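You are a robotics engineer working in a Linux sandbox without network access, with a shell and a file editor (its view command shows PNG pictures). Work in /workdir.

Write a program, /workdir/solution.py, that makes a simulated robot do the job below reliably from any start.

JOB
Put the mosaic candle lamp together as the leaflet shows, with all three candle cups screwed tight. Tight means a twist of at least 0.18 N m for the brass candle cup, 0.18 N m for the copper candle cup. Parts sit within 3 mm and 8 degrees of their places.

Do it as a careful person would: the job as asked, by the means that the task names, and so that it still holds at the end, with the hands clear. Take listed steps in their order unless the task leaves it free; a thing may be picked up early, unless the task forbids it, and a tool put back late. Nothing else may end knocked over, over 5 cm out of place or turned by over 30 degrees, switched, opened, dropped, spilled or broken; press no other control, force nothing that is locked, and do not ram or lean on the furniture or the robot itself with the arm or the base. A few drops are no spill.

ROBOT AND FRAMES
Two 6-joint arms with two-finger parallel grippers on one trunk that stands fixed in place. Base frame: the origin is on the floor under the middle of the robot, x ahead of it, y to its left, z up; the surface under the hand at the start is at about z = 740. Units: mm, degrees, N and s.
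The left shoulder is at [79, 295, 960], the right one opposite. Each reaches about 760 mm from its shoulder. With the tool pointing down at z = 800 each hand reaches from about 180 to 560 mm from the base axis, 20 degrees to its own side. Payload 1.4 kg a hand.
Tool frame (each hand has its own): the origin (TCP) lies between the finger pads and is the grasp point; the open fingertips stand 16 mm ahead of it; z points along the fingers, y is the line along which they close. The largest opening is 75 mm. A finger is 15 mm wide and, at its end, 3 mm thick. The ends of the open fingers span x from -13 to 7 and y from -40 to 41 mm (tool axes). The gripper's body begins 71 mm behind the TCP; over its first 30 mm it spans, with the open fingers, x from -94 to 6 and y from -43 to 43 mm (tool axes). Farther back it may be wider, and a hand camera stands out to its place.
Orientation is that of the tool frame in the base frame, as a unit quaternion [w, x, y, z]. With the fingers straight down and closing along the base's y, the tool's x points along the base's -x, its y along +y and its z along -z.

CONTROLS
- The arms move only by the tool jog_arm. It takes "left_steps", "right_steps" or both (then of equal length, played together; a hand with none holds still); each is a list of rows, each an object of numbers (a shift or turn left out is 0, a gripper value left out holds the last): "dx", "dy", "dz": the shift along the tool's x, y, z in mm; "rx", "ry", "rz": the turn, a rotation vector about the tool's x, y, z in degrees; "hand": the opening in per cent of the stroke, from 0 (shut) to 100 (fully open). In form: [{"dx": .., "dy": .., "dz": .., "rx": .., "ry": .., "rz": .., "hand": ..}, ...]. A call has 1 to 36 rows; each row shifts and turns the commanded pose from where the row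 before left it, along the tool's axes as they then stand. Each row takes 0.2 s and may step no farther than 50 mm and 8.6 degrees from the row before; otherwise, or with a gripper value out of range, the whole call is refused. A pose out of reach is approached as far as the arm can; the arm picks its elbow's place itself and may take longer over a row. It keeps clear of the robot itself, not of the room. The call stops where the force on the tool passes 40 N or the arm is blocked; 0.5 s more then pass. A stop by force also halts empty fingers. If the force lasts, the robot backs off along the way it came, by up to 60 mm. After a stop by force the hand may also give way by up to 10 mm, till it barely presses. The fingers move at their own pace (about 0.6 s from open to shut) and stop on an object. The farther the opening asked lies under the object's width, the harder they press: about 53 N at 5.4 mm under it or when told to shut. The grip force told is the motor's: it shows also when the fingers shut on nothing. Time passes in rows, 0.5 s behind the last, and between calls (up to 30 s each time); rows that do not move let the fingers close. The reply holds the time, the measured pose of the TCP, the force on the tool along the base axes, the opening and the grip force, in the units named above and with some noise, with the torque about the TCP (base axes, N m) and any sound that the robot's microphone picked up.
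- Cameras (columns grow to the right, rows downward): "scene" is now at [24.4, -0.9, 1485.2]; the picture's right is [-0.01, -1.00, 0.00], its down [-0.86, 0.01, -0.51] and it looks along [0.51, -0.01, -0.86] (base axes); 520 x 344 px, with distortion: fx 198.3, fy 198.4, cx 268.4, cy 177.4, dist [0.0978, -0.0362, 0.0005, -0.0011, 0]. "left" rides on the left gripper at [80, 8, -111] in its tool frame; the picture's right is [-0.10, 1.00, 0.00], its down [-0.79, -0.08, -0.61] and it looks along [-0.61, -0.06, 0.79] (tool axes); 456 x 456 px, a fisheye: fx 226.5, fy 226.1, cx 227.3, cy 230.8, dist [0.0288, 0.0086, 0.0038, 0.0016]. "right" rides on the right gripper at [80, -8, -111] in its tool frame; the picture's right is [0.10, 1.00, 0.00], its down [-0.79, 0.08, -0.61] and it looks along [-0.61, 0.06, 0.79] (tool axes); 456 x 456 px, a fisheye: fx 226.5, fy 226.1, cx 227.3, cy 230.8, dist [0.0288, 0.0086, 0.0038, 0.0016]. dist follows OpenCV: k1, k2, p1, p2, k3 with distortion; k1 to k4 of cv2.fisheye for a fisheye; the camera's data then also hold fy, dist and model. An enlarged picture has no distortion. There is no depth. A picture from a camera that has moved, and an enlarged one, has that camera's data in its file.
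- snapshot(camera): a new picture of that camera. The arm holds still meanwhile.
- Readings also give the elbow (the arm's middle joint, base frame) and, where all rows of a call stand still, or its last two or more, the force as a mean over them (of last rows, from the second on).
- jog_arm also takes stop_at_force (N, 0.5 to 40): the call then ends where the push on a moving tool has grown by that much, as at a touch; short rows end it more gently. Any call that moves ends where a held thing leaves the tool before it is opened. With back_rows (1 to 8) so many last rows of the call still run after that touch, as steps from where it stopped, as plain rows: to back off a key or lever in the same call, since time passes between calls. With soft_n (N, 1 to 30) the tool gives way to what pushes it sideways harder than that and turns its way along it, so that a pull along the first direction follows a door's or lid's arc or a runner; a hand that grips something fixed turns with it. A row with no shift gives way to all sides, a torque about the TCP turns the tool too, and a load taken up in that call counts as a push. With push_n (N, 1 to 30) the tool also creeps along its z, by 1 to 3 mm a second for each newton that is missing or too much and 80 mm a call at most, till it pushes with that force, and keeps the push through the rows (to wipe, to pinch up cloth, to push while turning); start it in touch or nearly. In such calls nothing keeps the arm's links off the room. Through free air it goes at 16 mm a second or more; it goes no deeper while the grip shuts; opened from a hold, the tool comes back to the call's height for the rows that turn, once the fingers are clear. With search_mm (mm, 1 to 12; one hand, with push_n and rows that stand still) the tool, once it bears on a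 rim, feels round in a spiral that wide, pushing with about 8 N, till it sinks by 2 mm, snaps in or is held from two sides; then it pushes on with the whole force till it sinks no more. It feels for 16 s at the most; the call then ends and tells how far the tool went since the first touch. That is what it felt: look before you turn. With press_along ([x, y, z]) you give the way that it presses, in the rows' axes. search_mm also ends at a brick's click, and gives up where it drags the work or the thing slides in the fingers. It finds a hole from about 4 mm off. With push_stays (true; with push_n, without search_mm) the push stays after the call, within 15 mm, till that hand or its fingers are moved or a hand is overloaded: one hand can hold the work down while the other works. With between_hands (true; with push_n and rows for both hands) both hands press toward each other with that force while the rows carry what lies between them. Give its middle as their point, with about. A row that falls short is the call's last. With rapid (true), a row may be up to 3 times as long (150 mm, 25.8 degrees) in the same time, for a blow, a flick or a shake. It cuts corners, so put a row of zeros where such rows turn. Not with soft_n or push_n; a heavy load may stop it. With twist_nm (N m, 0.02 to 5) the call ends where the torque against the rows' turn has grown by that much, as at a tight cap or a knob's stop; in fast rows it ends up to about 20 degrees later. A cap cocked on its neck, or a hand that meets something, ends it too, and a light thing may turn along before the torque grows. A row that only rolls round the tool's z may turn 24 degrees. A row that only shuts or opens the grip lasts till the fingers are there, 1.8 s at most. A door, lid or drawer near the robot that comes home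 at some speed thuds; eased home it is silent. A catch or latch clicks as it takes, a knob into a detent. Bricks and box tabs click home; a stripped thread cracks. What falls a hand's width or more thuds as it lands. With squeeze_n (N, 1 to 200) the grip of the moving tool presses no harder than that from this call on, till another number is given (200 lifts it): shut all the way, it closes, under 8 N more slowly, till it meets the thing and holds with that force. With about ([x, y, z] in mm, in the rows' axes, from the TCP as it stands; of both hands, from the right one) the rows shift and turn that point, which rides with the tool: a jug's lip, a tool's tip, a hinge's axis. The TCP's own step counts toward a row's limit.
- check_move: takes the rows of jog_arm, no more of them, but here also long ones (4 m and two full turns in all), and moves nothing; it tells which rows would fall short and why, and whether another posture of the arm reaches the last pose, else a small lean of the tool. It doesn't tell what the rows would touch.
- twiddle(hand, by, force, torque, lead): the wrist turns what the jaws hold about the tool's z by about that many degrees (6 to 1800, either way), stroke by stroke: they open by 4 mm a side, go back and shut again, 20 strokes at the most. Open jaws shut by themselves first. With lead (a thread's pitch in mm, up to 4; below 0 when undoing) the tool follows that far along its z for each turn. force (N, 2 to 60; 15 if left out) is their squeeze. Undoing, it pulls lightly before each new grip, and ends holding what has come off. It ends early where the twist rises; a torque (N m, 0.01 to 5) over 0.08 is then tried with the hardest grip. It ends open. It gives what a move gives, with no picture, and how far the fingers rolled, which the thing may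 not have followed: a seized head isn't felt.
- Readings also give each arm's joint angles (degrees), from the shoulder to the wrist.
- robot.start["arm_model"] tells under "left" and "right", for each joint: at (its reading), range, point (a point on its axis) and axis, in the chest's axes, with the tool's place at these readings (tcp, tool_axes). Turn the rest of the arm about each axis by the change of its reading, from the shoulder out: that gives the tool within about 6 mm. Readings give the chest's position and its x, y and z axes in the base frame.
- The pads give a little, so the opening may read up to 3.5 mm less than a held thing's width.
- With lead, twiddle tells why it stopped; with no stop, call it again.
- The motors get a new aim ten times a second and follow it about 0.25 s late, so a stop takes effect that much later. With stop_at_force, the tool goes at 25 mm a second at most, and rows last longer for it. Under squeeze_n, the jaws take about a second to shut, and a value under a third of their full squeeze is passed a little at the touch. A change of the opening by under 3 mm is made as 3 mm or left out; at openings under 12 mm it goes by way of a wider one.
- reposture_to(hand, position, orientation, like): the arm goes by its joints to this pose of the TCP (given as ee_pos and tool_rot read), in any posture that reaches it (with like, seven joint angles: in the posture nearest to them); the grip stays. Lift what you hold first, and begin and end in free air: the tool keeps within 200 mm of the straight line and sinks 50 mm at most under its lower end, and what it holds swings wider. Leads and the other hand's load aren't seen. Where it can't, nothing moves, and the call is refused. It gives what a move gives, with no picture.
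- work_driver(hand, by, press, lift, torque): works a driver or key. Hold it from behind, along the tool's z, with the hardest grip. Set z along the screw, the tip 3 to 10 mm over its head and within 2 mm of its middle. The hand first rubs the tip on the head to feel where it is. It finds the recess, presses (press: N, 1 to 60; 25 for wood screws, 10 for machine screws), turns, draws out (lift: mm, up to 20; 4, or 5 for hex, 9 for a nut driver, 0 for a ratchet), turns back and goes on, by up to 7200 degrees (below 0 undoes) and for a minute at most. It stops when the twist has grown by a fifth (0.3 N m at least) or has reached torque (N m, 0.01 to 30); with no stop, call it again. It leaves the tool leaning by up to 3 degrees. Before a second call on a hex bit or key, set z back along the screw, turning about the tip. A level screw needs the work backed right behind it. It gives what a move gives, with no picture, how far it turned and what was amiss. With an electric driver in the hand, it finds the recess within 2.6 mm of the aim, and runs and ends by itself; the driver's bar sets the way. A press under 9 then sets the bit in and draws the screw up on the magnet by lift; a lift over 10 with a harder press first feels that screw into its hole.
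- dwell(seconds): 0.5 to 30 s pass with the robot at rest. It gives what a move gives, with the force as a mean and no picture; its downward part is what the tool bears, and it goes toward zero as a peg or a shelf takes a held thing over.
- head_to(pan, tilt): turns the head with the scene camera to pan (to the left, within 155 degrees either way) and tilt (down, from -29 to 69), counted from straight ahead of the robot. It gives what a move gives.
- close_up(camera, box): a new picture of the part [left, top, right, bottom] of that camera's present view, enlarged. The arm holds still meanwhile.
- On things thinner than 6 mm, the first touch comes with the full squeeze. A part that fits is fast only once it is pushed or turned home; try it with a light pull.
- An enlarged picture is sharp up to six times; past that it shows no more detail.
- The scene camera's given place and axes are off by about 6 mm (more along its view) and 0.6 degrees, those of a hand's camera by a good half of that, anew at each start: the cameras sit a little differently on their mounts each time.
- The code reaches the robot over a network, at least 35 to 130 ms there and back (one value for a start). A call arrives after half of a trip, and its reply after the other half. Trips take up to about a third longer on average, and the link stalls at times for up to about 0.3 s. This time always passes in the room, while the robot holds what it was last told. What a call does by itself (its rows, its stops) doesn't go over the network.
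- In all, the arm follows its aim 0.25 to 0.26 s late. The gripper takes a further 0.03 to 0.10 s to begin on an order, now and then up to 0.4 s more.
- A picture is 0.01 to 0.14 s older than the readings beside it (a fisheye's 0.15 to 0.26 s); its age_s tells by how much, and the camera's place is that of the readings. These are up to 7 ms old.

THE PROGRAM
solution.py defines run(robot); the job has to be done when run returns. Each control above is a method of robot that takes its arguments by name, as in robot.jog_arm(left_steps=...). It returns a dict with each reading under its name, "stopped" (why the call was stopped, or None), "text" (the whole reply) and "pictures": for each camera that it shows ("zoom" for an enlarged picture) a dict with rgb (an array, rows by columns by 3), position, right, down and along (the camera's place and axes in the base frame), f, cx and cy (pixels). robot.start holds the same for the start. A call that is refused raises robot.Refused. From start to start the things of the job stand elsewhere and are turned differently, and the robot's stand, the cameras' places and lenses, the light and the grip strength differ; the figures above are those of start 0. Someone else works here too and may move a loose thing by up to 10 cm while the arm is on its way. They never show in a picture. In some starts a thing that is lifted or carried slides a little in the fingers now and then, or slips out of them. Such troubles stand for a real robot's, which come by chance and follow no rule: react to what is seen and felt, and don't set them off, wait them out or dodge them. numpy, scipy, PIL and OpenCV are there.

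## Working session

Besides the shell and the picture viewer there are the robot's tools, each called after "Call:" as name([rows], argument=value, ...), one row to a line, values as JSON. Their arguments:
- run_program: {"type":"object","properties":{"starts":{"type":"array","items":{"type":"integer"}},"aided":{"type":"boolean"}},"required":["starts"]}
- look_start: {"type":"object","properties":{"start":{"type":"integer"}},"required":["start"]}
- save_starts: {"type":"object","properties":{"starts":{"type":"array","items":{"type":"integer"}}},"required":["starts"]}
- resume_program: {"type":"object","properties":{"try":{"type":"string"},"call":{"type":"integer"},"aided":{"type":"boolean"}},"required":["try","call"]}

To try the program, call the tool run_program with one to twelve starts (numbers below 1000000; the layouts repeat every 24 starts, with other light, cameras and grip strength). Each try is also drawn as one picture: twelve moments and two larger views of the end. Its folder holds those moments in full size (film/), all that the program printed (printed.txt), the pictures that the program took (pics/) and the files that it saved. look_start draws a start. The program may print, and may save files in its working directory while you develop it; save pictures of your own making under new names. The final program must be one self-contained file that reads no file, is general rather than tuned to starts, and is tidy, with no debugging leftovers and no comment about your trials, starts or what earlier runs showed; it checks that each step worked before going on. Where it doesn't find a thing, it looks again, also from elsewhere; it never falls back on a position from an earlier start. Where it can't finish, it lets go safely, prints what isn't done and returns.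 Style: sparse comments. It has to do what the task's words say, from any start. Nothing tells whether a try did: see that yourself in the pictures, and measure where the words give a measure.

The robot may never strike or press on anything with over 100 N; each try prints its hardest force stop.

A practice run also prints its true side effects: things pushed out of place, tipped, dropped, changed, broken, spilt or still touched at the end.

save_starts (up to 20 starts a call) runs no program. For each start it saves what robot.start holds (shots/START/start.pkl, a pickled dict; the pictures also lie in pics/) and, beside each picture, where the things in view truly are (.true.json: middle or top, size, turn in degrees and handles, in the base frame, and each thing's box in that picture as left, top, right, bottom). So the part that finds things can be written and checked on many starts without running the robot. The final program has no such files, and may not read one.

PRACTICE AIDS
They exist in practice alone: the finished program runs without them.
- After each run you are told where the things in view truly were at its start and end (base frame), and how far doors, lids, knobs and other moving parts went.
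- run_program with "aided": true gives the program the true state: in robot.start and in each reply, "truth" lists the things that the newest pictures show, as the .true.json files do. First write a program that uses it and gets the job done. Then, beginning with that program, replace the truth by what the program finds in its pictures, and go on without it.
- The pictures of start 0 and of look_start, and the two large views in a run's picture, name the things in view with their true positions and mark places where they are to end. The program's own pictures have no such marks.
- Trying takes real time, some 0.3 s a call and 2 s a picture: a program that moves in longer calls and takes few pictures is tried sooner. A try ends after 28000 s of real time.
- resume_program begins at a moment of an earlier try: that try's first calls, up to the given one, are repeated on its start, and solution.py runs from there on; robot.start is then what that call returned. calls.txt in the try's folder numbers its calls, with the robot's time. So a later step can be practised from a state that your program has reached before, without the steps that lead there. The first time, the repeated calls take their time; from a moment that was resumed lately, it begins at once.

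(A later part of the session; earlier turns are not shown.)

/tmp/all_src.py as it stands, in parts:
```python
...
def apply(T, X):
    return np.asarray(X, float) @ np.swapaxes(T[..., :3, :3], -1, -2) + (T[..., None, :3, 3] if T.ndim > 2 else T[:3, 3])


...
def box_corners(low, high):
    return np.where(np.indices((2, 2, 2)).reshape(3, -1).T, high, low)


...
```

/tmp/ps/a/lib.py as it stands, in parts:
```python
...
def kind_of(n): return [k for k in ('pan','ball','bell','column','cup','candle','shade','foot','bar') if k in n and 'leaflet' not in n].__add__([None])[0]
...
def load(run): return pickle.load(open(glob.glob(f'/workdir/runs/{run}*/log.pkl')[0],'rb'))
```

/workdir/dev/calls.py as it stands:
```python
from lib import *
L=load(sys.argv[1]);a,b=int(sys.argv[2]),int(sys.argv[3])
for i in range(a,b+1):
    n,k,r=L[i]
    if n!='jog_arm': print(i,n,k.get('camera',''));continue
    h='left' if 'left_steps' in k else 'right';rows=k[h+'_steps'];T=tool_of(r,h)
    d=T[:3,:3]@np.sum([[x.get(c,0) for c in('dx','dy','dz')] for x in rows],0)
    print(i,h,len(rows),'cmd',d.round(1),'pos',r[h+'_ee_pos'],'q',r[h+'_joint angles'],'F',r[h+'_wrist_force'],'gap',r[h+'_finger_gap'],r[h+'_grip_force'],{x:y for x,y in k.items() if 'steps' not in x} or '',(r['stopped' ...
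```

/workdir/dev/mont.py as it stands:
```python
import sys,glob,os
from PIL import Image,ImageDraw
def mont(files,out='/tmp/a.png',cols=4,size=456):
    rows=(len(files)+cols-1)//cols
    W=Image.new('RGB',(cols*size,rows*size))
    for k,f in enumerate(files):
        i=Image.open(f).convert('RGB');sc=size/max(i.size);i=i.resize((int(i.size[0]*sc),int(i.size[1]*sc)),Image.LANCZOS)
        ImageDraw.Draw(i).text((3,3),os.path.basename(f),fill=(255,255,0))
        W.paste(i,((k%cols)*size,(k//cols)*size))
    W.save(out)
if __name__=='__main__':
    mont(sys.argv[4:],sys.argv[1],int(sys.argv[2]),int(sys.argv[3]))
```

```bash
cd /workdir && python3 dev/calls.py 029_start34 944 966 | cut -c1-170; cd runs/029_start34/fits; python3 ../../../dev/mont.py /tmp/m.png 4 400 $(ls 094[3-9]* 095* 096* | head -11) $(ls 0969*inspect* | head -1)
```

```text
944 close_up right
945 right 2 cmd [ 1.1 -1.6  1.1] pos [272.2, -37.8, 909.1] q [57.3, 12.3, 0.0, 106.9, 56.6, 87.5, -87.1] F [2.4, 2.4, -1.1] gap 25.7 58.9  
946 close_up right
947 close_up right
948 right 3 cmd [ 2.4  0.3 -2. ] pos [274.5, -38.0, 908.5] q [56.9, 12.5, 0.0, 106.9, 56.2, 87.5, -87.1] F [-0.6, -1.0, -0.1] gap 25.7 58.2  
949 right 3 cmd [-2.1  0.9 -2.1] pos [273.2, -36.5, 907.8] q [57.2, 12.6, 0.0, 106.9, 56.1, 87.5, -87.1] F [-0.1, -0.3, 0.2] gap 25.7 58.3  
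950 right 3 cmd [-0.8 -0.6 -2.1] pos [272.3, -36.6, 905.9] q [57.4, 12.9, 0.0, 106.9, 56.1, 87.5, -87.2] F [0.5, 0.4, 0.0] gap 25.7 58.5  
951 right 3 cmd [ 0.1 -0.5 -2. ] pos [271.3, -38.1, 903.2] q [57.4, 12.9, 0.0, 107.6, 55.7, 87.5, -87.1] F [0.3, -0.9, -0.3] gap 25.7 58.4  
952 right 3 cmd [ 1.1  1.  -1.9] pos [272.5, -36.9, 900.7] q [57.3, 13.4, 0.0, 107.6, 55.2, 87.6, -87.1] F [0.9, -0.5, 0.0] gap 25.7 59.2  
953 right 3 cmd [-0.2 -0.1 -2. ] pos [271.2, -37.9, 897.4] q [57.5, 13.2, 0.0, 108.6, 54.2, 87.7, -87.1] F [0.4, 0.3, 0.7] gap 25.7 58.6  
954 right 3 cmd [ 1.1  0.9 -2. ] pos [272.0, -38.3, 897.1] q [57.4, 13.3, 0.0, 108.6, 54.2, 87.7, -87.1] F [0.0, -2.6, 0.4] gap 25.7 58.4  
955 right 3 cmd [ 0.3  1.3 -1.9] pos [272.6, -37.3, 894.8] q [57.5, 13.8, 0.0, 108.5, 54.0, 88.0, -87.1] F [-0.1, -1.0, 2.2] gap 25.7 58.4  
956 right 3 cmd [-0.3  0.3 -1.8] pos [274.2, -37.7, 893.1] q [57.3, 13.7, 0.0, 109.1, 53.0, 88.2, -87.1] F [0.8, 0.2, 2.1] gap 25.7 58.3  
957 right 3 cmd [-1.9  0.7 -1.9] pos [273.9, -37.2, 892.1] q [57.4, 13.7, 0.0, 109.3, 52.6, 88.2, -87.1] F [0.1, 0.0, 3.5] gap 25.7 58.2  
958 right 3 cmd [-1.6  0.3 -2. ] pos [274.3, -36.9, 891.1] q [57.3, 13.7, 0.0, 109.6, 52.2, 88.1, -87.0] F [0.7, -1.3, 4.9] gap 25.7 58.7  
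959 right 3 cmd [-2. -0. -2.] pos [274.2, -36.5, 889.8] q [57.5, 13.7, 0.0, 109.9, 51.7, 88.3, -87.0] F [2.3, 0.4, 8.4] gap 25.7 57.8  
960 right 2 cmd [-0.1  0.   2.8] pos [274.3, -36.0, 890.3] q [57.5, 13.7, 0.0, 109.8, 51.7, 88.3, -86.9] F [0.9, -1.0, 5.4] gap 25.7 58.6  
961 close_up right
962 right 3 cmd [0. 0. 0.] pos [269.8, -32.9, 889.0] q [57.5, 13.7, 0.0, 109.9, 51.6, 86.4, -86.9] F [0.7, 0.6, 0.6] gap 41.7 0.1  
963 right 5 cmd [ 0.2 -0.3 30.4] pos [271.1, -33.1, 917.4] q [57.3, 12.0, 0.0, 105.2, 57.8, 86.4, -87.1] F [0.1, 0.4, -0.6] gap 41.7 0.1  
964 close_up right
965 close_up right
966 close_up rightls: cannot access '095*': No such file or directory
```

View /tmp/m.png

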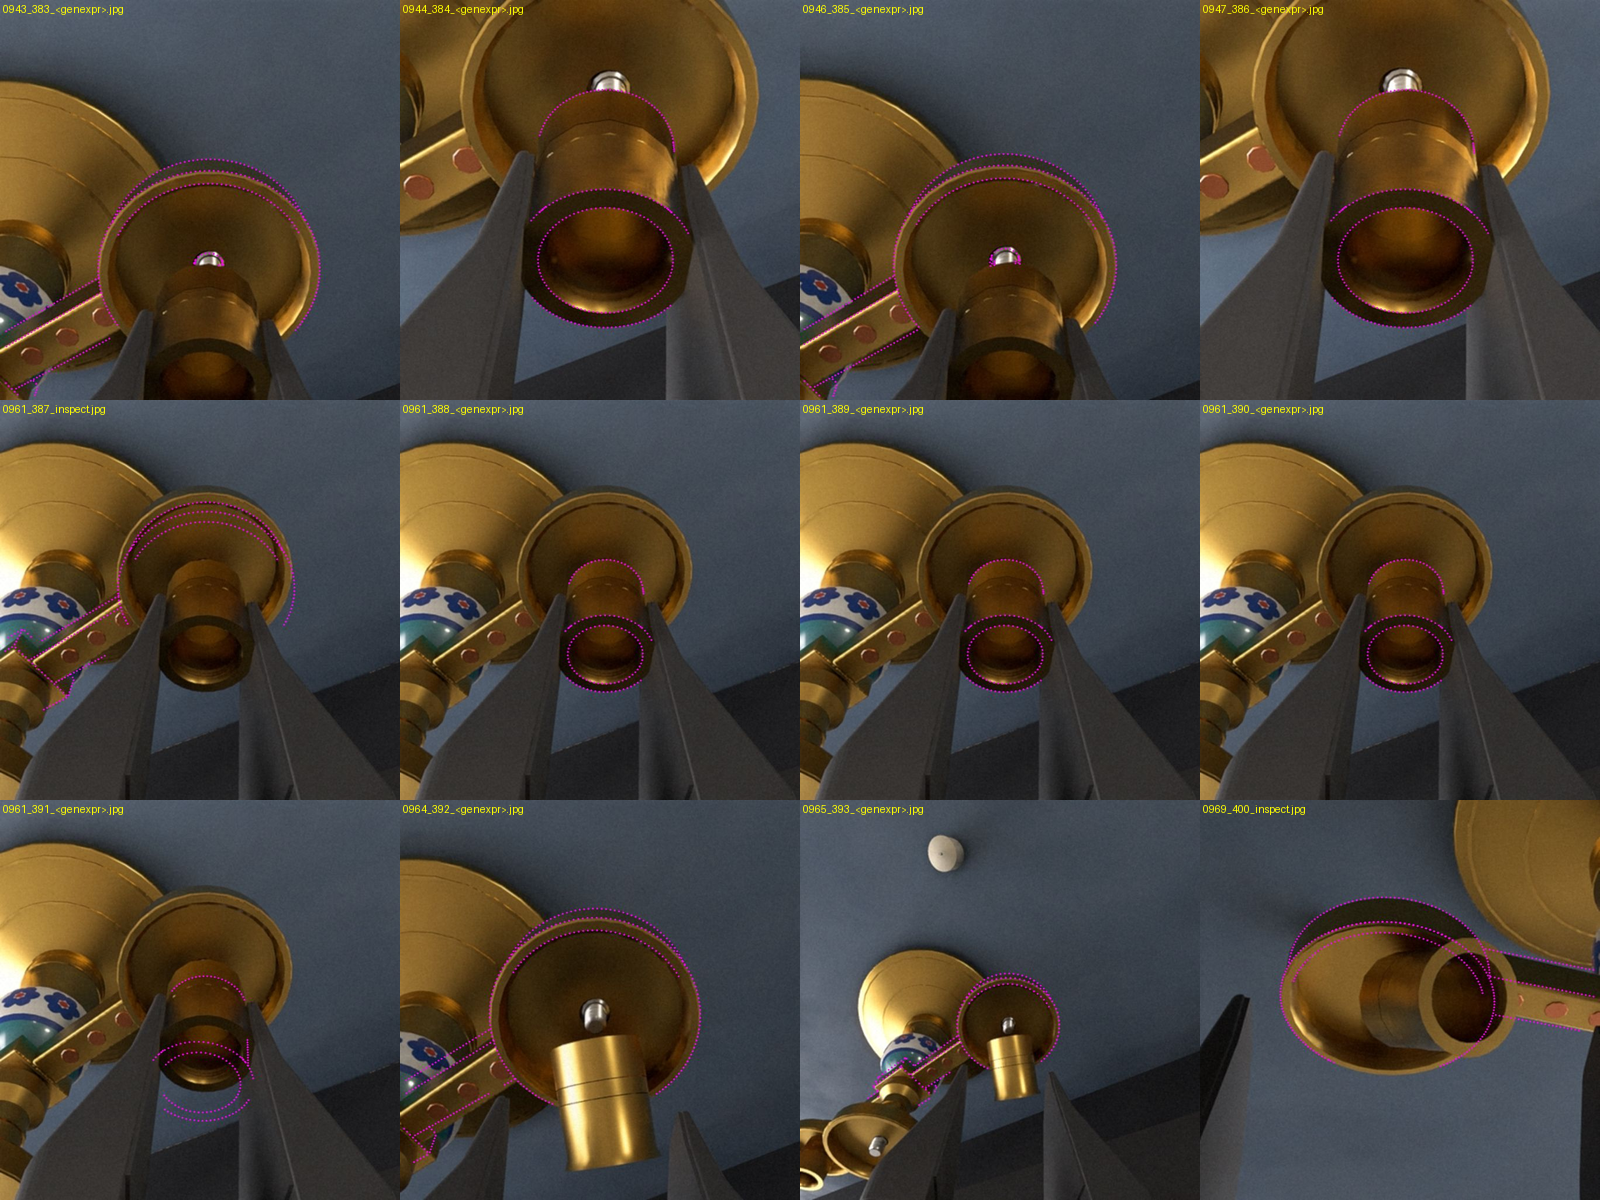

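```bash
cd /workdir && cat > /tmp/w18.py <<'EOF'
import sys;sys.path.insert(0,'/workdir/dev')
from lib import *
import json
for n in [0,1,2,4,5,6,7,8,9,10,11,12,13,14,15,16,17,18,19,27]:
    f=sorted(glob.glob('/workdir/runs/02[789]_start%d/state_00u0.pkl'%n))[-1];job,_=pickle.load(open(f,'rb'))
    s,T=job.walls[0]
    tr=[t for t in json.load(open('/workdir/shots/%d/pics/000_scene.true.json'%(n%24)))['things'] if kind_of(t['name']) is None]
    print(n,apply(T,box_corners(s.low,s.high))[[0,2]][:,:2].round().tolist(),[(t['name'],t['centre'],t['size'],t['yaw'],t['tilt']) for t in tr])
EOF
python3 /tmp/w18.py; ls runs/029_start18/pics | head -12
```

```text
0 [[689.0, 174.0], [676.0, 700.0]] []
1 [[707.0, 89.0], [712.0, 629.0]] []
2 [[687.0, 208.0], [700.0, 738.0]] []
4 [[683.0, 179.0], [702.0, 708.0]] []
5 [[726.0, 124.0], [731.0, 655.0]] []
6 [[657.0, 147.0], [701.0, 598.0]] []
7 [[684.0, 148.0], [698.0, 680.0]] []
8 [[724.0, 125.0], [710.0, 652.0]] []
9 [[659.0, 201.0], [659.0, 713.0]] []
10 [[698.0, 167.0], [707.0, 692.0]] []
11 [[699.0, 227.0], [690.0, 759.0]] []
12 [[717.0, 133.0], [717.0, 671.0]] []
13 [[616.0, 214.0], [659.0, 698.0]] []
14 [[701.0, 44.0], [706.0, 569.0]] []
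15 [[708.0, 57.0], [694.0, 586.0]] []
16 [[694.0, 95.0], [694.0, 607.0]] []
17 [[704.0, 69.0], [709.0, 595.0]] []
18 [[604.0, 178.0], [664.0, 706.0]] []
19 [[695.0, 63.0], [690.0, 585.0]] []
27 [[703.0, 132.0], [712.0, 663.0]] []
000_left.json
000_left.png
000_right.json
000_right.png
000_scene.json
000_scene.png
006_scene.json
006_scene.png
007_zoom.json
007_zoom.png
008_zoom.json
008_zoom.png
```

View /workdir/runs/029_start18/film.png

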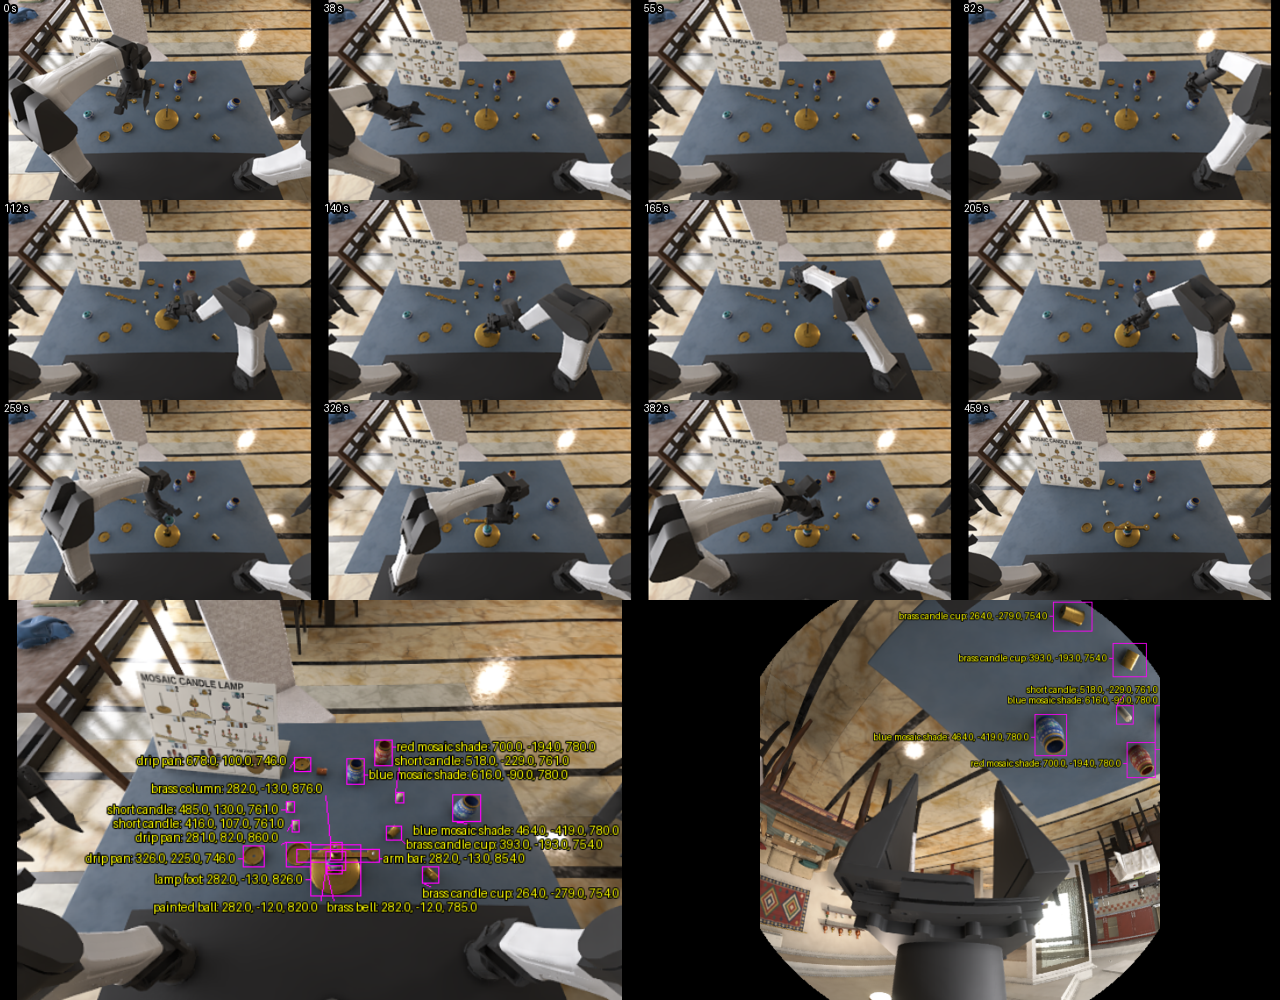

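```bash
cd /workdir && wc -l src/*.py && cat build.sh && cat src/10_base.py src/20_shapes.py src/30_vision.py
```

```text
   140 src/10_base.py
   133 src/20_shapes.py
   181 src/30_vision.py
    54 src/40_belief.py
   205 src/50_robot.py
    96 src/60_things.py
   170 src/62_scan.py
   113 src/65_space.py
   336 src/70_plan.py
   189 src/80_bench.py
   152 src/85_hands.py
   353 src/90_job.py
  2122 total
#!/bin/bash
# build.sh final | dev | resume STATE.pkl
cd /workdir
if [ "$1" = final ]; then cat src/*.py > solution.py; python3 -m py_compile solution.py; wc solution.py; exit; fi
d=/workdir/snap/$(date +%m%d_%H%M%S); mkdir -p $d; cat src/*.py > $d/all_src.py; cp dev/lib.py dev/exp.py dev/trace_.py $d/
if [ "$1" = dev ]; then B="tap,_=begin(robot);job=Job(Rig(tap))"; else B="tap,job=begin(robot,'$(realpath $2)')"; fi
cat > solution.py <<EOF
import sys
sys.path.insert(0,'$d')
from trace_ import *
def run(robot):
    $B
    ${3:-pass}
    finish(tap,job)
EOF
python3 -c "import solution" && echo built $d
"""Assembles the mosaic candle lamp with two soft arms, guided by the cameras."""
import collections
import contextlib
import functools
import itertools

import cv2
import numpy as np
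from scipy.spatial import ConvexHull
from scipy.spatial.transform import Rotation

TABLE = 740.0
SIDE = {"left": 1, "right": -1}
EX, EY, EZ = np.eye(3)
rad, deg, norm = np.radians, np.degrees, np.linalg.norm


class Trouble(Exception):
    """A step did not work; it may be tried again."""


# ---------------------------------------------------------------- poses (4 x 4)

def unit(v):
    return v / (norm(v, axis=-1, keepdims=True) + 1e-12)


def pose(p=(0, 0, 0), R=np.eye(3)):
    p, R = np.asarray(p, float), np.asarray(R, float)
    T = np.zeros(np.broadcast_shapes(p.shape[:-1], R.shape[:-2]) + (4, 4))
    T[..., :3, :3], T[..., :3, 3], T[..., 3, 3] = R, p, 1
    return T


def spin(axis, angle):
    """Turn about the x, y or z axis (0, 1, 2), in radians."""
    c, s = np.cos(angle), np.sin(angle)
    T = np.tile(np.eye(4), np.shape(angle) + (1, 1))
    i, j = (axis + 1) % 3, (axis + 2) % 3
    T[..., i, i], T[..., i, j], T[..., j, i], T[..., j, j] = c, -s, s, c
    return T


def inv(T):
    R = np.swapaxes(T[..., :3, :3], -1, -2)
    return pose(-(R @ T[..., :3, 3:])[..., 0], R)


def apply(T, X):
    return np.asarray(X, float) @ np.swapaxes(T[..., :3, :3], -1, -2) + (T[..., None, :3, 3] if T.ndim > 2 else T[:3, 3])


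def rotvec(T):
    return Rotation.from_matrix(T[..., :3, :3]).as_rotvec()


def nudge(x, pivot):
    """Motion that turns by x[3:] about the pivot and shifts by x[:3]."""
    R = Rotation.from_rotvec(x[3:]).as_matrix()
    return pose(pivot + x[:3] - R @ pivot, R)


def twist(T, pivot):
    return np.r_[apply(T, pivot) - pivot, rotvec(T)]


def between(A, B, t):
    t = np.asarray(t, float)[..., None]
    return pose(A[:3, 3] + t * (B - A)[:3, 3], A[:3, :3] @ Rotation.from_rotvec(t * rotvec(inv(A) @ B)).as_matrix())


def swing(a, b):
    """Shortest rotation vector from direction a to direction b."""
    return unit(np.cross(a, b)) * np.arccos(np.clip(a @ b, -1, 1))


def lean(T):
    return deg(np.arccos(np.clip(T[2, 2], -1, 1)))


def heading(v):
    return np.arctan2(v[..., 1], v[..., 0])


def wrap(a, period=2 * np.pi):
    return (a + period / 2) % period - period / 2


def up(z):
    return pose(np.multiply.outer(z, EZ))


# ---------------------------------------------------------------- arm kinematics

Q_LOW, Q_HIGH = rad([-148, -88, 2, -88, 2, -118]), rad([173, 118, 175, 88, 178, 118])
UPPER_ARM, FOREARM, ELBOW_BEND = 264.0, np.hypot(245, 60), np.arctan2(60, 245)
TOOL = pose([166.3, 0, -44]) @ spin(1, np.pi / 2)
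DOWN = spin(1, np.pi)


def shoulder(side):
    return np.array([60.0, 300 * side, 960])


def frames(side, q):
    """Frames of the six joints, then of the tool."""
    F = [pose(shoulder(side)) @ spin(2, -side * q[..., 0])]
    for offset, axis, angle in (([20, 0, 0], 1, q[..., 1]), ([0, 0, UPPER_ARM], 1, q[..., 2] - np.pi / 2),
                                ([245, 0, 60], 1, q[..., 3]), ([74, 0, 0], 2, side * (q[..., 4] - np.pi / 2)),
                                ([0, 0, 0], 0, -side * q[..., 5])):
        F.append(F[-1] @ pose(offset) @ spin(axis, angle))
    return F + [F[-1] @ TOOL]


def joints(side, T, error=None):
    """Joint angles for tool poses, and the room left to the nearest limit in degrees."""
    x, y, z = (T[..., :3, k] for k in range(3))
    w = T[..., :3, 3] - 44 * x - 166.3 * z - shoulder(side)
    pan = heading(w)
    c, s = np.cos(pan), np.sin(pan)
    pitch = np.arctan2(-z[..., 2], z[..., 0] * c + z[..., 1] * s)
    yaw = np.arcsin(np.clip(z[..., 1] * c - z[..., 0] * s, -1, 1))
    out, high = np.hypot(w[..., 0], w[..., 1]) - 20 - 74 * np.cos(pitch), w[..., 2] + 74 * np.sin(pitch)
    cos = (out ** 2 + high ** 2 - UPPER_ARM ** 2 - FOREARM ** 2) / (2 * UPPER_ARM * FOREARM)
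    bend = np.arccos(np.clip(cos, -1, 1))
    lift = np.arctan2(out, high) - np.arctan2(FOREARM * np.sin(bend), UPPER_ARM + FOREARM * np.cos(bend))
    top = np.stack([np.sin(pitch) * c, np.sin(pitch) * s, np.cos(pitch)], -1)
    roll = np.arctan2(-(y * top).sum(-1), -(x * top).sum(-1))
    elbow = bend + ELBOW_BEND
    q = np.stack([-side * pan, lift, elbow, pitch + np.pi / 2 - lift - elbow, np.pi / 2 + side * yaw, side * roll], -1)
    if error:
        q = q - error(q - error(q))
        bend = q[..., 2] - ELBOW_BEND
    room = deg(np.minimum(q - Q_LOW, Q_HIGH - q).min(-1))
    return q, np.minimum(room, np.minimum(deg(bend) - 10, 25 + 100 * (1 - cos)) - 1000 * np.maximum(cos - 1, 0))


def aimed(yaw, tilt):
    """Tool attitude: fingers down, then swung toward the heading yaw by tilt."""
    return spin(2, yaw) @ spin(1, -tilt) @ DOWN


# ---------------------------------------------------------------- shapes

def box_corners(low, high):
    return np.where(np.indices((2, 2, 2)).reshape(3, -1).T, high, low)


class Lathe:
    """Turned part. The outline runs anticlockwise in (radius, height, mark); a mark of 1 is a
    ring that shows, 0 shows only on the silhouette, -1 is never relied on."""

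    def __init__(self, *outline):
        outline = np.array(outline, float)
        self.P, self.mark = outline[:, :2], outline[:, 2]
        step = np.roll(self.P, -1, 0) - self.P
        self.length, self.normal = norm(step, axis=1), unit(step[:, ::-1] * [1, -1])
        (_, z0), (r, z1) = self.P.min(0), self.P.max(0)
        self.low, self.high = np.array([-r, -r, z0]), np.array([r, r, z1])
        grid = np.zeros((int((z1 - z0) * 5) + 12, int(r * 5) + 12), np.uint8)
        cv2.fillPoly(grid, [np.round((self.P - [0, z0 - 1]) * 80).astype(np.int32)], 1, shift=4)
        self.grid = cv2.erode(grid, np.ones((3, 3), np.uint8)) > 0
        rings = [apply(spin(2, np.linspace(0, 2 * np.pi, 21)), [[r, 0, z]])[:, 0] for r, z in self.P]
        self.pieces = [np.vstack([rings[i - 1], rings[i]]) for i in range(len(rings)) if self.normal[i - 1, 0] > .05]

    def inside(self, X):
        i = ((X[..., 2] - self.low[2] + 1) * 5 + .5).astype(int).clip(0, self.grid.shape[0] - 1)
        j = (np.hypot(X[..., 0], X[..., 1]) * 5 + .5).astype(int).clip(0, self.grid.shape[1] - 1)
        return self.grid[i, j]

    def edges(self, eye, step):
        """Points and tangents of the rings and silhouette lines seen from the eye."""
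        away, toward = np.hypot(eye[0], eye[1]) + 1e-9, heading(eye)
        out = [np.zeros((0, 6))]
        for i, (r, z) in enumerate(self.P):
            n, m, j = self.normal[i], self.normal[i - 1], (i + 1) % len(self.P)
            if r > 1 and self.mark[i] >= 0:
                a = np.linspace(0, 2 * np.pi, max(16, int(2 * np.pi * r / step)), endpoint=False)
                u = away * np.cos(a - toward) - r
                f, g = n[0] * u + n[1] * (eye[2] - z) > 0, m[0] * u + m[1] * (eye[2] - z) > 0
                a = a[f | g if self.mark[i] else f ^ g]
                out.append(np.c_[r * np.cos(a), r * np.sin(a), 0 * a + z, -np.sin(a), np.cos(a), 0 * a])
            if n[0] > .05 and max(self.mark[i], self.mark[j]) >= 0:
                cos = (r - n[1] * (eye[2] - z) / n[0]) / away
                count = int(self.length[i] / step + .5)
                if abs(cos) < .97 and count:
                    rr, zz = (self.P[i] + np.outer((np.arange(count) + .5) / count, self.P[j] - self.P[i])).T
                    for a in (toward + np.arccos(cos), toward - np.arccos(cos)):
                        along = [-n[1] * np.cos(a), -n[1] * np.sin(a), n[0]]
                        out.append(np.c_[rr * np.cos(a), rr * np.sin(a), zz, np.tile(along, (count, 1))])
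        return np.vstack(out)


class Block:
    """Box, maybe with a square hole down its middle; axes names the directions of its useful edges."""

    def __init__(self, low, high, hole=0, axes=(0, 1, 2)):
        self.low, self.high, self.hole, self.axes = np.array(low, float), np.array(high, float), hole, axes
        self.pieces = [box_corners(self.low, self.high)]

    def inside(self, X):
        solid = ((X > self.low + .25) & (X < self.high - .25)).all(-1)
        return solid & (np.abs(X[..., :2]).max(-1) > self.hole + .25) if self.hole else solid

    def edges(self, eye, step):
        boxes = [(self.low, self.high, self.axes)]
        if self.hole:
            boxes.append((np.r_[-self.hole, -self.hole, self.high[2]], np.r_[self.hole, self.hole, self.high[2]], (0, 1)))
        out = []
        for low, high, axes in boxes:
            for k in axes:
                i, j = (k + 1) % 3, (k + 2) % 3
                count = max(2, int((high - low)[k] / step))
                for a in {low[i], high[i]}:
                    for b in {low[j], high[j]}:
                        line = np.zeros((count, 6))
                        line[:, i], line[:, j], line[:, 3 + k] = a, b, 1
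                        line[:, k] = np.linspace(low[k] + 1, high[k] - 1, count)
                        out.append(line)
        return np.vstack(out)


class Wire:
    """Outline that hides nothing."""

    def __init__(self, corners):
        self.P, self.low, self.high = corners, corners.min(0), corners.max(0)

    def inside(self, X):
        return np.zeros(X.shape[:-1], bool)

    def edges(self, eye, step):
        return np.array([(*p, *unit(b - a)) for a, b in zip(self.P, self.P[1:]) for p in np.linspace(a, b, 9)[1::2]])


def hides(shape, X, eye):
    """Which points lie behind the shape, both in the shape's frame."""
    d = unit(eye - X) + 1e-9
    a, b = (shape.low - X) / d, (shape.high - X) / d
    near, far = np.maximum(np.minimum(a, b).max(1), .5), np.minimum(np.maximum(a, b).min(1), norm(eye - X, axis=1))
    hit = far > near
    t = near[hit, None] + (far - near)[hit, None] * np.linspace(0, 1, 48)
    hit[hit] = shape.inside(X[hit, None] + d[hit, None] * t[..., None]).any(1)
    return hit


FINGERTIP = np.array([(-23.7, 0, -9.3), (-16, 0, 2.4), (-10.5, 0, 8.9), (-6, 0, 13.4), (0, 0, 15.4), (7, 0, 14.6), (7, 1.9, 15.4), (7, 2.8, 13.9),
                      (7, 3.4, 8.9), (7, 4.1, 3.1), (7, 5.4, -4.9), (7, 6.7, -11.6), (7, 8.2, -15.9), (7, 11.5, -23.6)])
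ARM_REACH = 95.0
HERE = np.eye(4)
BAR_END = Lathe((0, 0, 0), (16, 0, 0), (16, 11, 0), (15.2, 12, 1), (0, 12, 0))
STUD = Lathe((0, 12, -1), (3.8, 12, 0), (3.8, 15, 0), (2.9, 15, -1), (2.9, 24.3, 0), (2.3, 25, 1), (0, 25, 0))
FOOT_BASE = Lathe((0, 0, 0), (72, 0, 0), (72, 7, 0), (68, 11.5, 0), (45, 19, 0), (22, 25, 0), (22, 32, 1), (0, 32, 0))
ROD_SQUARE = Block((-4, -4, 32), (4, 4, 114), axes=(2,))
ROD_ROUND = Lathe((0, 114, -1), (3.9, 114, 0), (3.9, 171.5, 0), (3.1, 172.5, 1), (0, 172.5, 0))
SHAPES = {
    "foot": [(FOOT_BASE, HERE), (ROD_SQUARE, HERE), (ROD_ROUND, HERE)],
    "bell": [(Lathe((6, 0, 1), (20.8, 0, 0), (20.8, 7, 0), (21.6, 8.5, 0), (20.8, 9.3, 1), (13.4, 18.5, 0), (13.9, 26, 1), (6, 26, 1)), HERE)],
    "ball": [(Lathe((6, 0, 1), (13.1, 0, 0), (21.7, 8, 0), (22.9, 10.5, 1), (25.2, 16, 0), (25.2, 28, 0), (22.9, 33.5, 1), (21.7, 36, 1),
                    (13.1, 44, 1), (6, 44, 1)), HERE)],
    "bar": [(Block((-15, -16, 0), (15, 16, 12), hole=4.4), HERE)]
    + [(Block((x, -7.3, 0), (x + 66, 7.3, 11.6), axes=(0,)), HERE) for x in (-81, 15)]
    + [(shape, pose([x, 0, 0])) for x in (-ARM_REACH, ARM_REACH) for shape in (BAR_END, STUD)],
    "column": [(Lathe((4.2, 0, 1), (14, 0, 0), (14, 9, 1), (9.2, 14, 1), (9.2, 31, 0), (14, 36, 0), (14, 45, 1), (4.2, 45, 1)), HERE)],
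    "pan": [(Lathe((4.2, 0, 0), (28.8, 0, 0), (29.3, 10.5, 0), (29.9, 11.2, 0), (29.1, 12, 0), (27, 12, 0), (26.1, 4, -1), (4.2, 4, 1)), HERE)],
    "cup": [(Lathe((4, 0, 1), (12.9, 0, 1), (12.9, 31, 0), (14.2, 34, 1), (10.8, 34, 1), (10, 30, -1), (10, 16, -1), (3.3, 16, -1)), HERE)],
    "candle": [(Lathe((0, 0, 0), (9.1, 0, 0), (9.1, 39.5, 0), (.7, 43.5, -1), (.7, 48, 0), (0, 48, 0)), HERE)],
    "shade": [(Lathe((21, 0, -1), (24.2, 0, 0), (24.7, 10, 0), (28, 20, 0), (29.6, 30, 0), (30.1, 38, 0), (29.4, 46, 0), (27.4, 56, 0),
                     (23.9, 66, 0), (22.2, 72, 0), (22.8, 80, 1), (18.8, 80, 1), (22, 40, -1)), HERE)],
}
EXTENT = {kind: (np.min([T[:3, 3] + s.low for s, T in parts], 0), np.max([T[:3, 3] + s.high for s, T in parts], 0))
          for kind, parts in SHAPES.items()}
HEIGHT = {kind: high[2] for kind, (_, high) in EXTENT.items()}


# ---------------------------------------------------------------- fitting shapes to pictures

COLOUR_AXES = np.array([[1, 0, -1], [-.65, 1.3, -.65], [.2, .2, .2]], np.float32).T
FINGER = np.array([(x, y, z) for x, z, thick in ((7, 16, 3), (-6, 16, 3), (7, -8, 7), (7, -70, 27), (-94, -70, 27), (-94, -58, 9))
                   for y in (0, thick)], float)
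HOUSING = np.array([(x, y, z) for x, z in ((-94, -200), (-94, -58), (-30, -58), (7, -66), (7, -200)) for y in (-60, 60)], float)


def sample(image, U):
    U = U.astype(np.float32)
    return cv2.remap(image, U[..., 0], U[..., 1], cv2.INTER_LINEAR, borderMode=cv2.BORDER_REPLICATE)


def hull_planes(corners, margin):
    planes = ConvexHull(corners).equations
    return planes[:, :3], planes[:, 3] - margin


class View:
    """A picture with its camera; screens are convex bodies (the own gripper) that hide what lies behind."""

    def __init__(self, picture, frame=HERE, screens=()):
        self.picture, self.rgb, self.screens = picture, picture["rgb"], screens
        u, _, v = np.linalg.svd(np.c_[picture["right"], picture["down"], picture["along"]])
        self.T = frame @ pose(picture["position"], u @ v)
        self.f, self.middle = picture["f"], np.array([picture["cx"], picture["cy"]])
        self.size = np.array(self.rgb.shape[1::-1])
        self.layers = {}

    @property
    def eye(self):
        return self.T[:3, 3]

    def layer(self, blur):
        if blur not in self.layers:
            self.layers[blur] = cv2.GaussianBlur(self.rgb.astype(np.float32), (0, 0), blur) @ COLOUR_AXES
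        return self.layers[blur]

    def project(self, X):
        v = (X - self.eye) @ self.T[:3, :3]
        model, k = self.picture.get("model"), self.picture.get("dist")
        if model == "fisheye":
            a = np.arctan2(norm(v[..., :2], axis=-1), v[..., 2])[..., None]
            flat = unit(v[..., :2]) * a * np.polyval([*k[::-1], 1], a * a)
        else:
            flat = v[..., :2] / np.maximum(v[..., 2:], 1)
            if model == "radial":
                flat = flat * np.polyval([k[1], k[0], 1], np.minimum((flat ** 2).sum(-1, keepdims=True), 2.6))
        return flat * [self.f, self.picture.get("fy", self.f)] + self.middle

    def shows(self, X, border=4):
        U = self.project(X)
        seen = ((U > border) & (U < self.size - border)).all(-1)
        if self.picture.get("model") == "fisheye":
            seen &= norm(U - self.middle, axis=-1) < 215
        for normals, offsets in self.screens:
            here, there = X @ normals.T + offsets, normals @ self.eye + offsets
            t = here / (here - there + 1e-12)
            enter = np.where(there < here, t, 0).max(1).clip(0)
            leave = np.where(there > here, t, 1).min(1).clip(max=1)
            seen &= enter >= leave
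        return seen

    def probe(self, U, across, reach):
        """Distance to the likeliest edge along each normal, and how clear that edge is."""
        pace = max(1, round(reach / 8))
        k = np.arange(-np.ceil(reach / pace) - 2, np.ceil(reach / pace) + 3) * pace
        line = U[:, None] + across[:, None] * k[:, None]
        along = across[:, None, ::-1] * [1, -1] * pace
        colour = sum(sample(self.layer(.8 * pace), line + along * w) for w in (-1.5, 0, 1.5)) / 3
        light = colour[..., 2].mean(1, keepdims=True) / .6 + 25
        slope, k = norm(colour[:, 2:] - colour[:, :-2], axis=2) / light, k[1:-1]
        peak = (slope[:, 1:-1] >= slope[:, 2:]) & (slope[:, 1:-1] > slope[:, :-2])
        score = np.minimum(slope[:, 1:-1], .3) * peak * np.exp(-1.4 * (k[1:-1] / reach) ** 2)
        i, j = np.arange(len(U)), score.argmax(1) + 1
        a, b, c = slope[i, j - 1], slope[i, j], slope[i, j + 1]
        offset = k[j] + pace * np.clip(.5 * (a - c) / np.minimum(a - 2 * b + c, -1e-9), -.5, .5)
        return offset, np.clip((b - .02) / .07, 0, 1) * (score.max(1) > 0)

    def slide(self, U, across, reach):
        """Shift of the whole outline, in pixels, that lays it best on the picture's edges."""
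        pace = max(1, round(reach / 24))
        F = self.layer(.9 * pace)
        F = F / (cv2.blur(F[..., 2], (6 * pace + 1,) * 2)[..., None] / .6 + 25) * pace / 4
        pick = np.linspace(0, len(U) - 1, min(len(U), 200)).astype(int)
        k = np.arange(-(reach // pace), reach // pace + 1) * pace
        shifts = np.stack(np.meshgrid(k, k), -1).reshape(-1, 2)
        gx, gy = (sample(cv2.Sobel(F, -1, *d), U[pick, None] + shifts) for d in ((1, 0), (0, 1)))
        mx, my = across[pick, 0, None, None], across[pick, 1, None, None]
        score = np.clip(norm(gx * mx + gy * my, axis=2) - norm(gx * my - gy * mx, axis=2), 0, .15).mean(0)
        return shifts[(score * (1 - .15 * (norm(shifts, axis=1) / max(reach, 1)) ** 2)).argmax()]


def solids(kind, T):
    return [(shape, T @ offset) for shape, offset in SHAPES[kind]]


def outline(view, bodies, others=(), border=4):
    """Edge points and tangents of the bodies that the view should show."""
    out = [np.zeros((0, 6))]
    for shape, T in bodies:
        eye = apply(inv(T), view.eye)
        middle = (shape.low + shape.high) / 2
        span = norm(shape.high - shape.low) / 2 * view.f / max(norm(eye - middle), 30)
        if (np.abs(view.project(apply(T, middle)) - view.size / 2) < view.size / 2 + 2 * span - min(border, 0)).all():
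            E = shape.edges(eye, max(.7, 4.5 * norm(eye - middle) / view.f))
            out.append(np.c_[apply(T, E[:, :3]), E[:, 3:] @ T[:3, :3].T])
    E = np.vstack(out)
    E = E[view.shows(E[:, :3], border)]
    for shape, T in [*bodies, *others]:
        back = inv(T)
        E = E[~hides(shape, apply(back, E[:, :3]), apply(back, view.eye))]
    return E


def imaged(view, E):
    U = view.project(E[:, :3])
    return U, unit((view.project(E[:, :3] + .1 * E[:, 3:]) - U)[:, ::-1] * [1, -1])


class Fit:
    """Rigid motion M that lays the bodies on the pictures' edges. The prior is the covariance of
    that motion about the pivot; search is how far off, in mm, the bodies may appear."""

    def __init__(self, views, bodies, pivot, prior, search=0, fixed=(), moving=(), start=HERE):
        self.M, self.pivot, self.match, self.count = start, np.asarray(pivot, float), 0.0, 0
        self.views, self.bodies, self.fixed, self.moving = views, bodies, fixed, moving
        self.prior = np.linalg.inv(prior if np.ndim(prior) == 2 else np.diag(np.square(prior, dtype=float)))
        self.info = np.zeros((6, 6))
        if search:
            self.jump(views[0], search)
        for stage in ((9, 6), (5, 4), (3, 3)):
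            edges = [self.edges(view) for view in views]
            self.count = sum(map(len, edges))
            if self.count < 12:
                return
            for reach in stage:
                self.step(edges, reach)

    def edges(self, view, border=4):
        moved = [[(shape, self.M @ T) for shape, T in group] for group in (self.bodies, self.moving)]
        E, back = outline(view, moved[0], [*moved[1], *self.fixed], border), inv(self.M)
        return np.c_[apply(back, E[:, :3]), E[:, 3:] @ back[:3, :3].T]

    def moved(self, E):
        return np.c_[apply(self.M, E[:, :3]), E[:, 3:] @ self.M[:3, :3].T]

    def jump(self, view, search):
        E = self.moved(self.edges(view, -20))
        if len(E) >= 12:
            scale = np.mean((E[:, :3] - view.eye) @ view.T[:3, 2]) / view.f
            self.M = pose(view.T[:3, :2] @ view.slide(*imaged(view, E), search / scale) * scale) @ self.M

    def step(self, edges, reach):
        centre, rows = apply(self.M, self.pivot), []
        for view, E in zip(self.views, edges):
            if len(E):
                E = self.moved(E)
                U, across = imaged(view, E)
                J = np.stack([((view.project(E[:, :3] + .01 * a) - U) * across).sum(1) * 100 for a in np.eye(3)], 1)
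                rows.append(np.c_[J, np.cross(E[:, :3] - centre, J), np.c_[view.probe(U, across, reach)]])
        rows = np.vstack(rows)
        J, offset, clear = rows[:, :6], rows[:, 6], rows[:, 7]
        x, done = np.zeros(6), twist(self.M, self.pivot)
        for width in (1, .6, .4, .4, .4):
            w = clear / (1 + ((offset - J @ x) / (reach * width)) ** 2) ** 2 * (1.5 / reach) ** 2
            self.info = J.T @ (J * w[:, None])
            x = np.linalg.solve(self.info + self.prior, J.T @ (w * offset) - self.prior @ done)
        self.M = nudge(x, centre) @ self.M
        self.match = float((clear * (np.abs(offset - J @ x) < 1.3)).mean())

    @property
    def cov(self):
        return np.linalg.inv(self.info + self.prior)


def gripper_screens(tool, gap):
    fingers = [(FINGER + [0, gap / 2, 0]) * [1, s, 1] for s in (1, -1)]
    return [hull_planes(apply(tool, corners), 1.2) for corners in (*fingers, HOUSING)]
```

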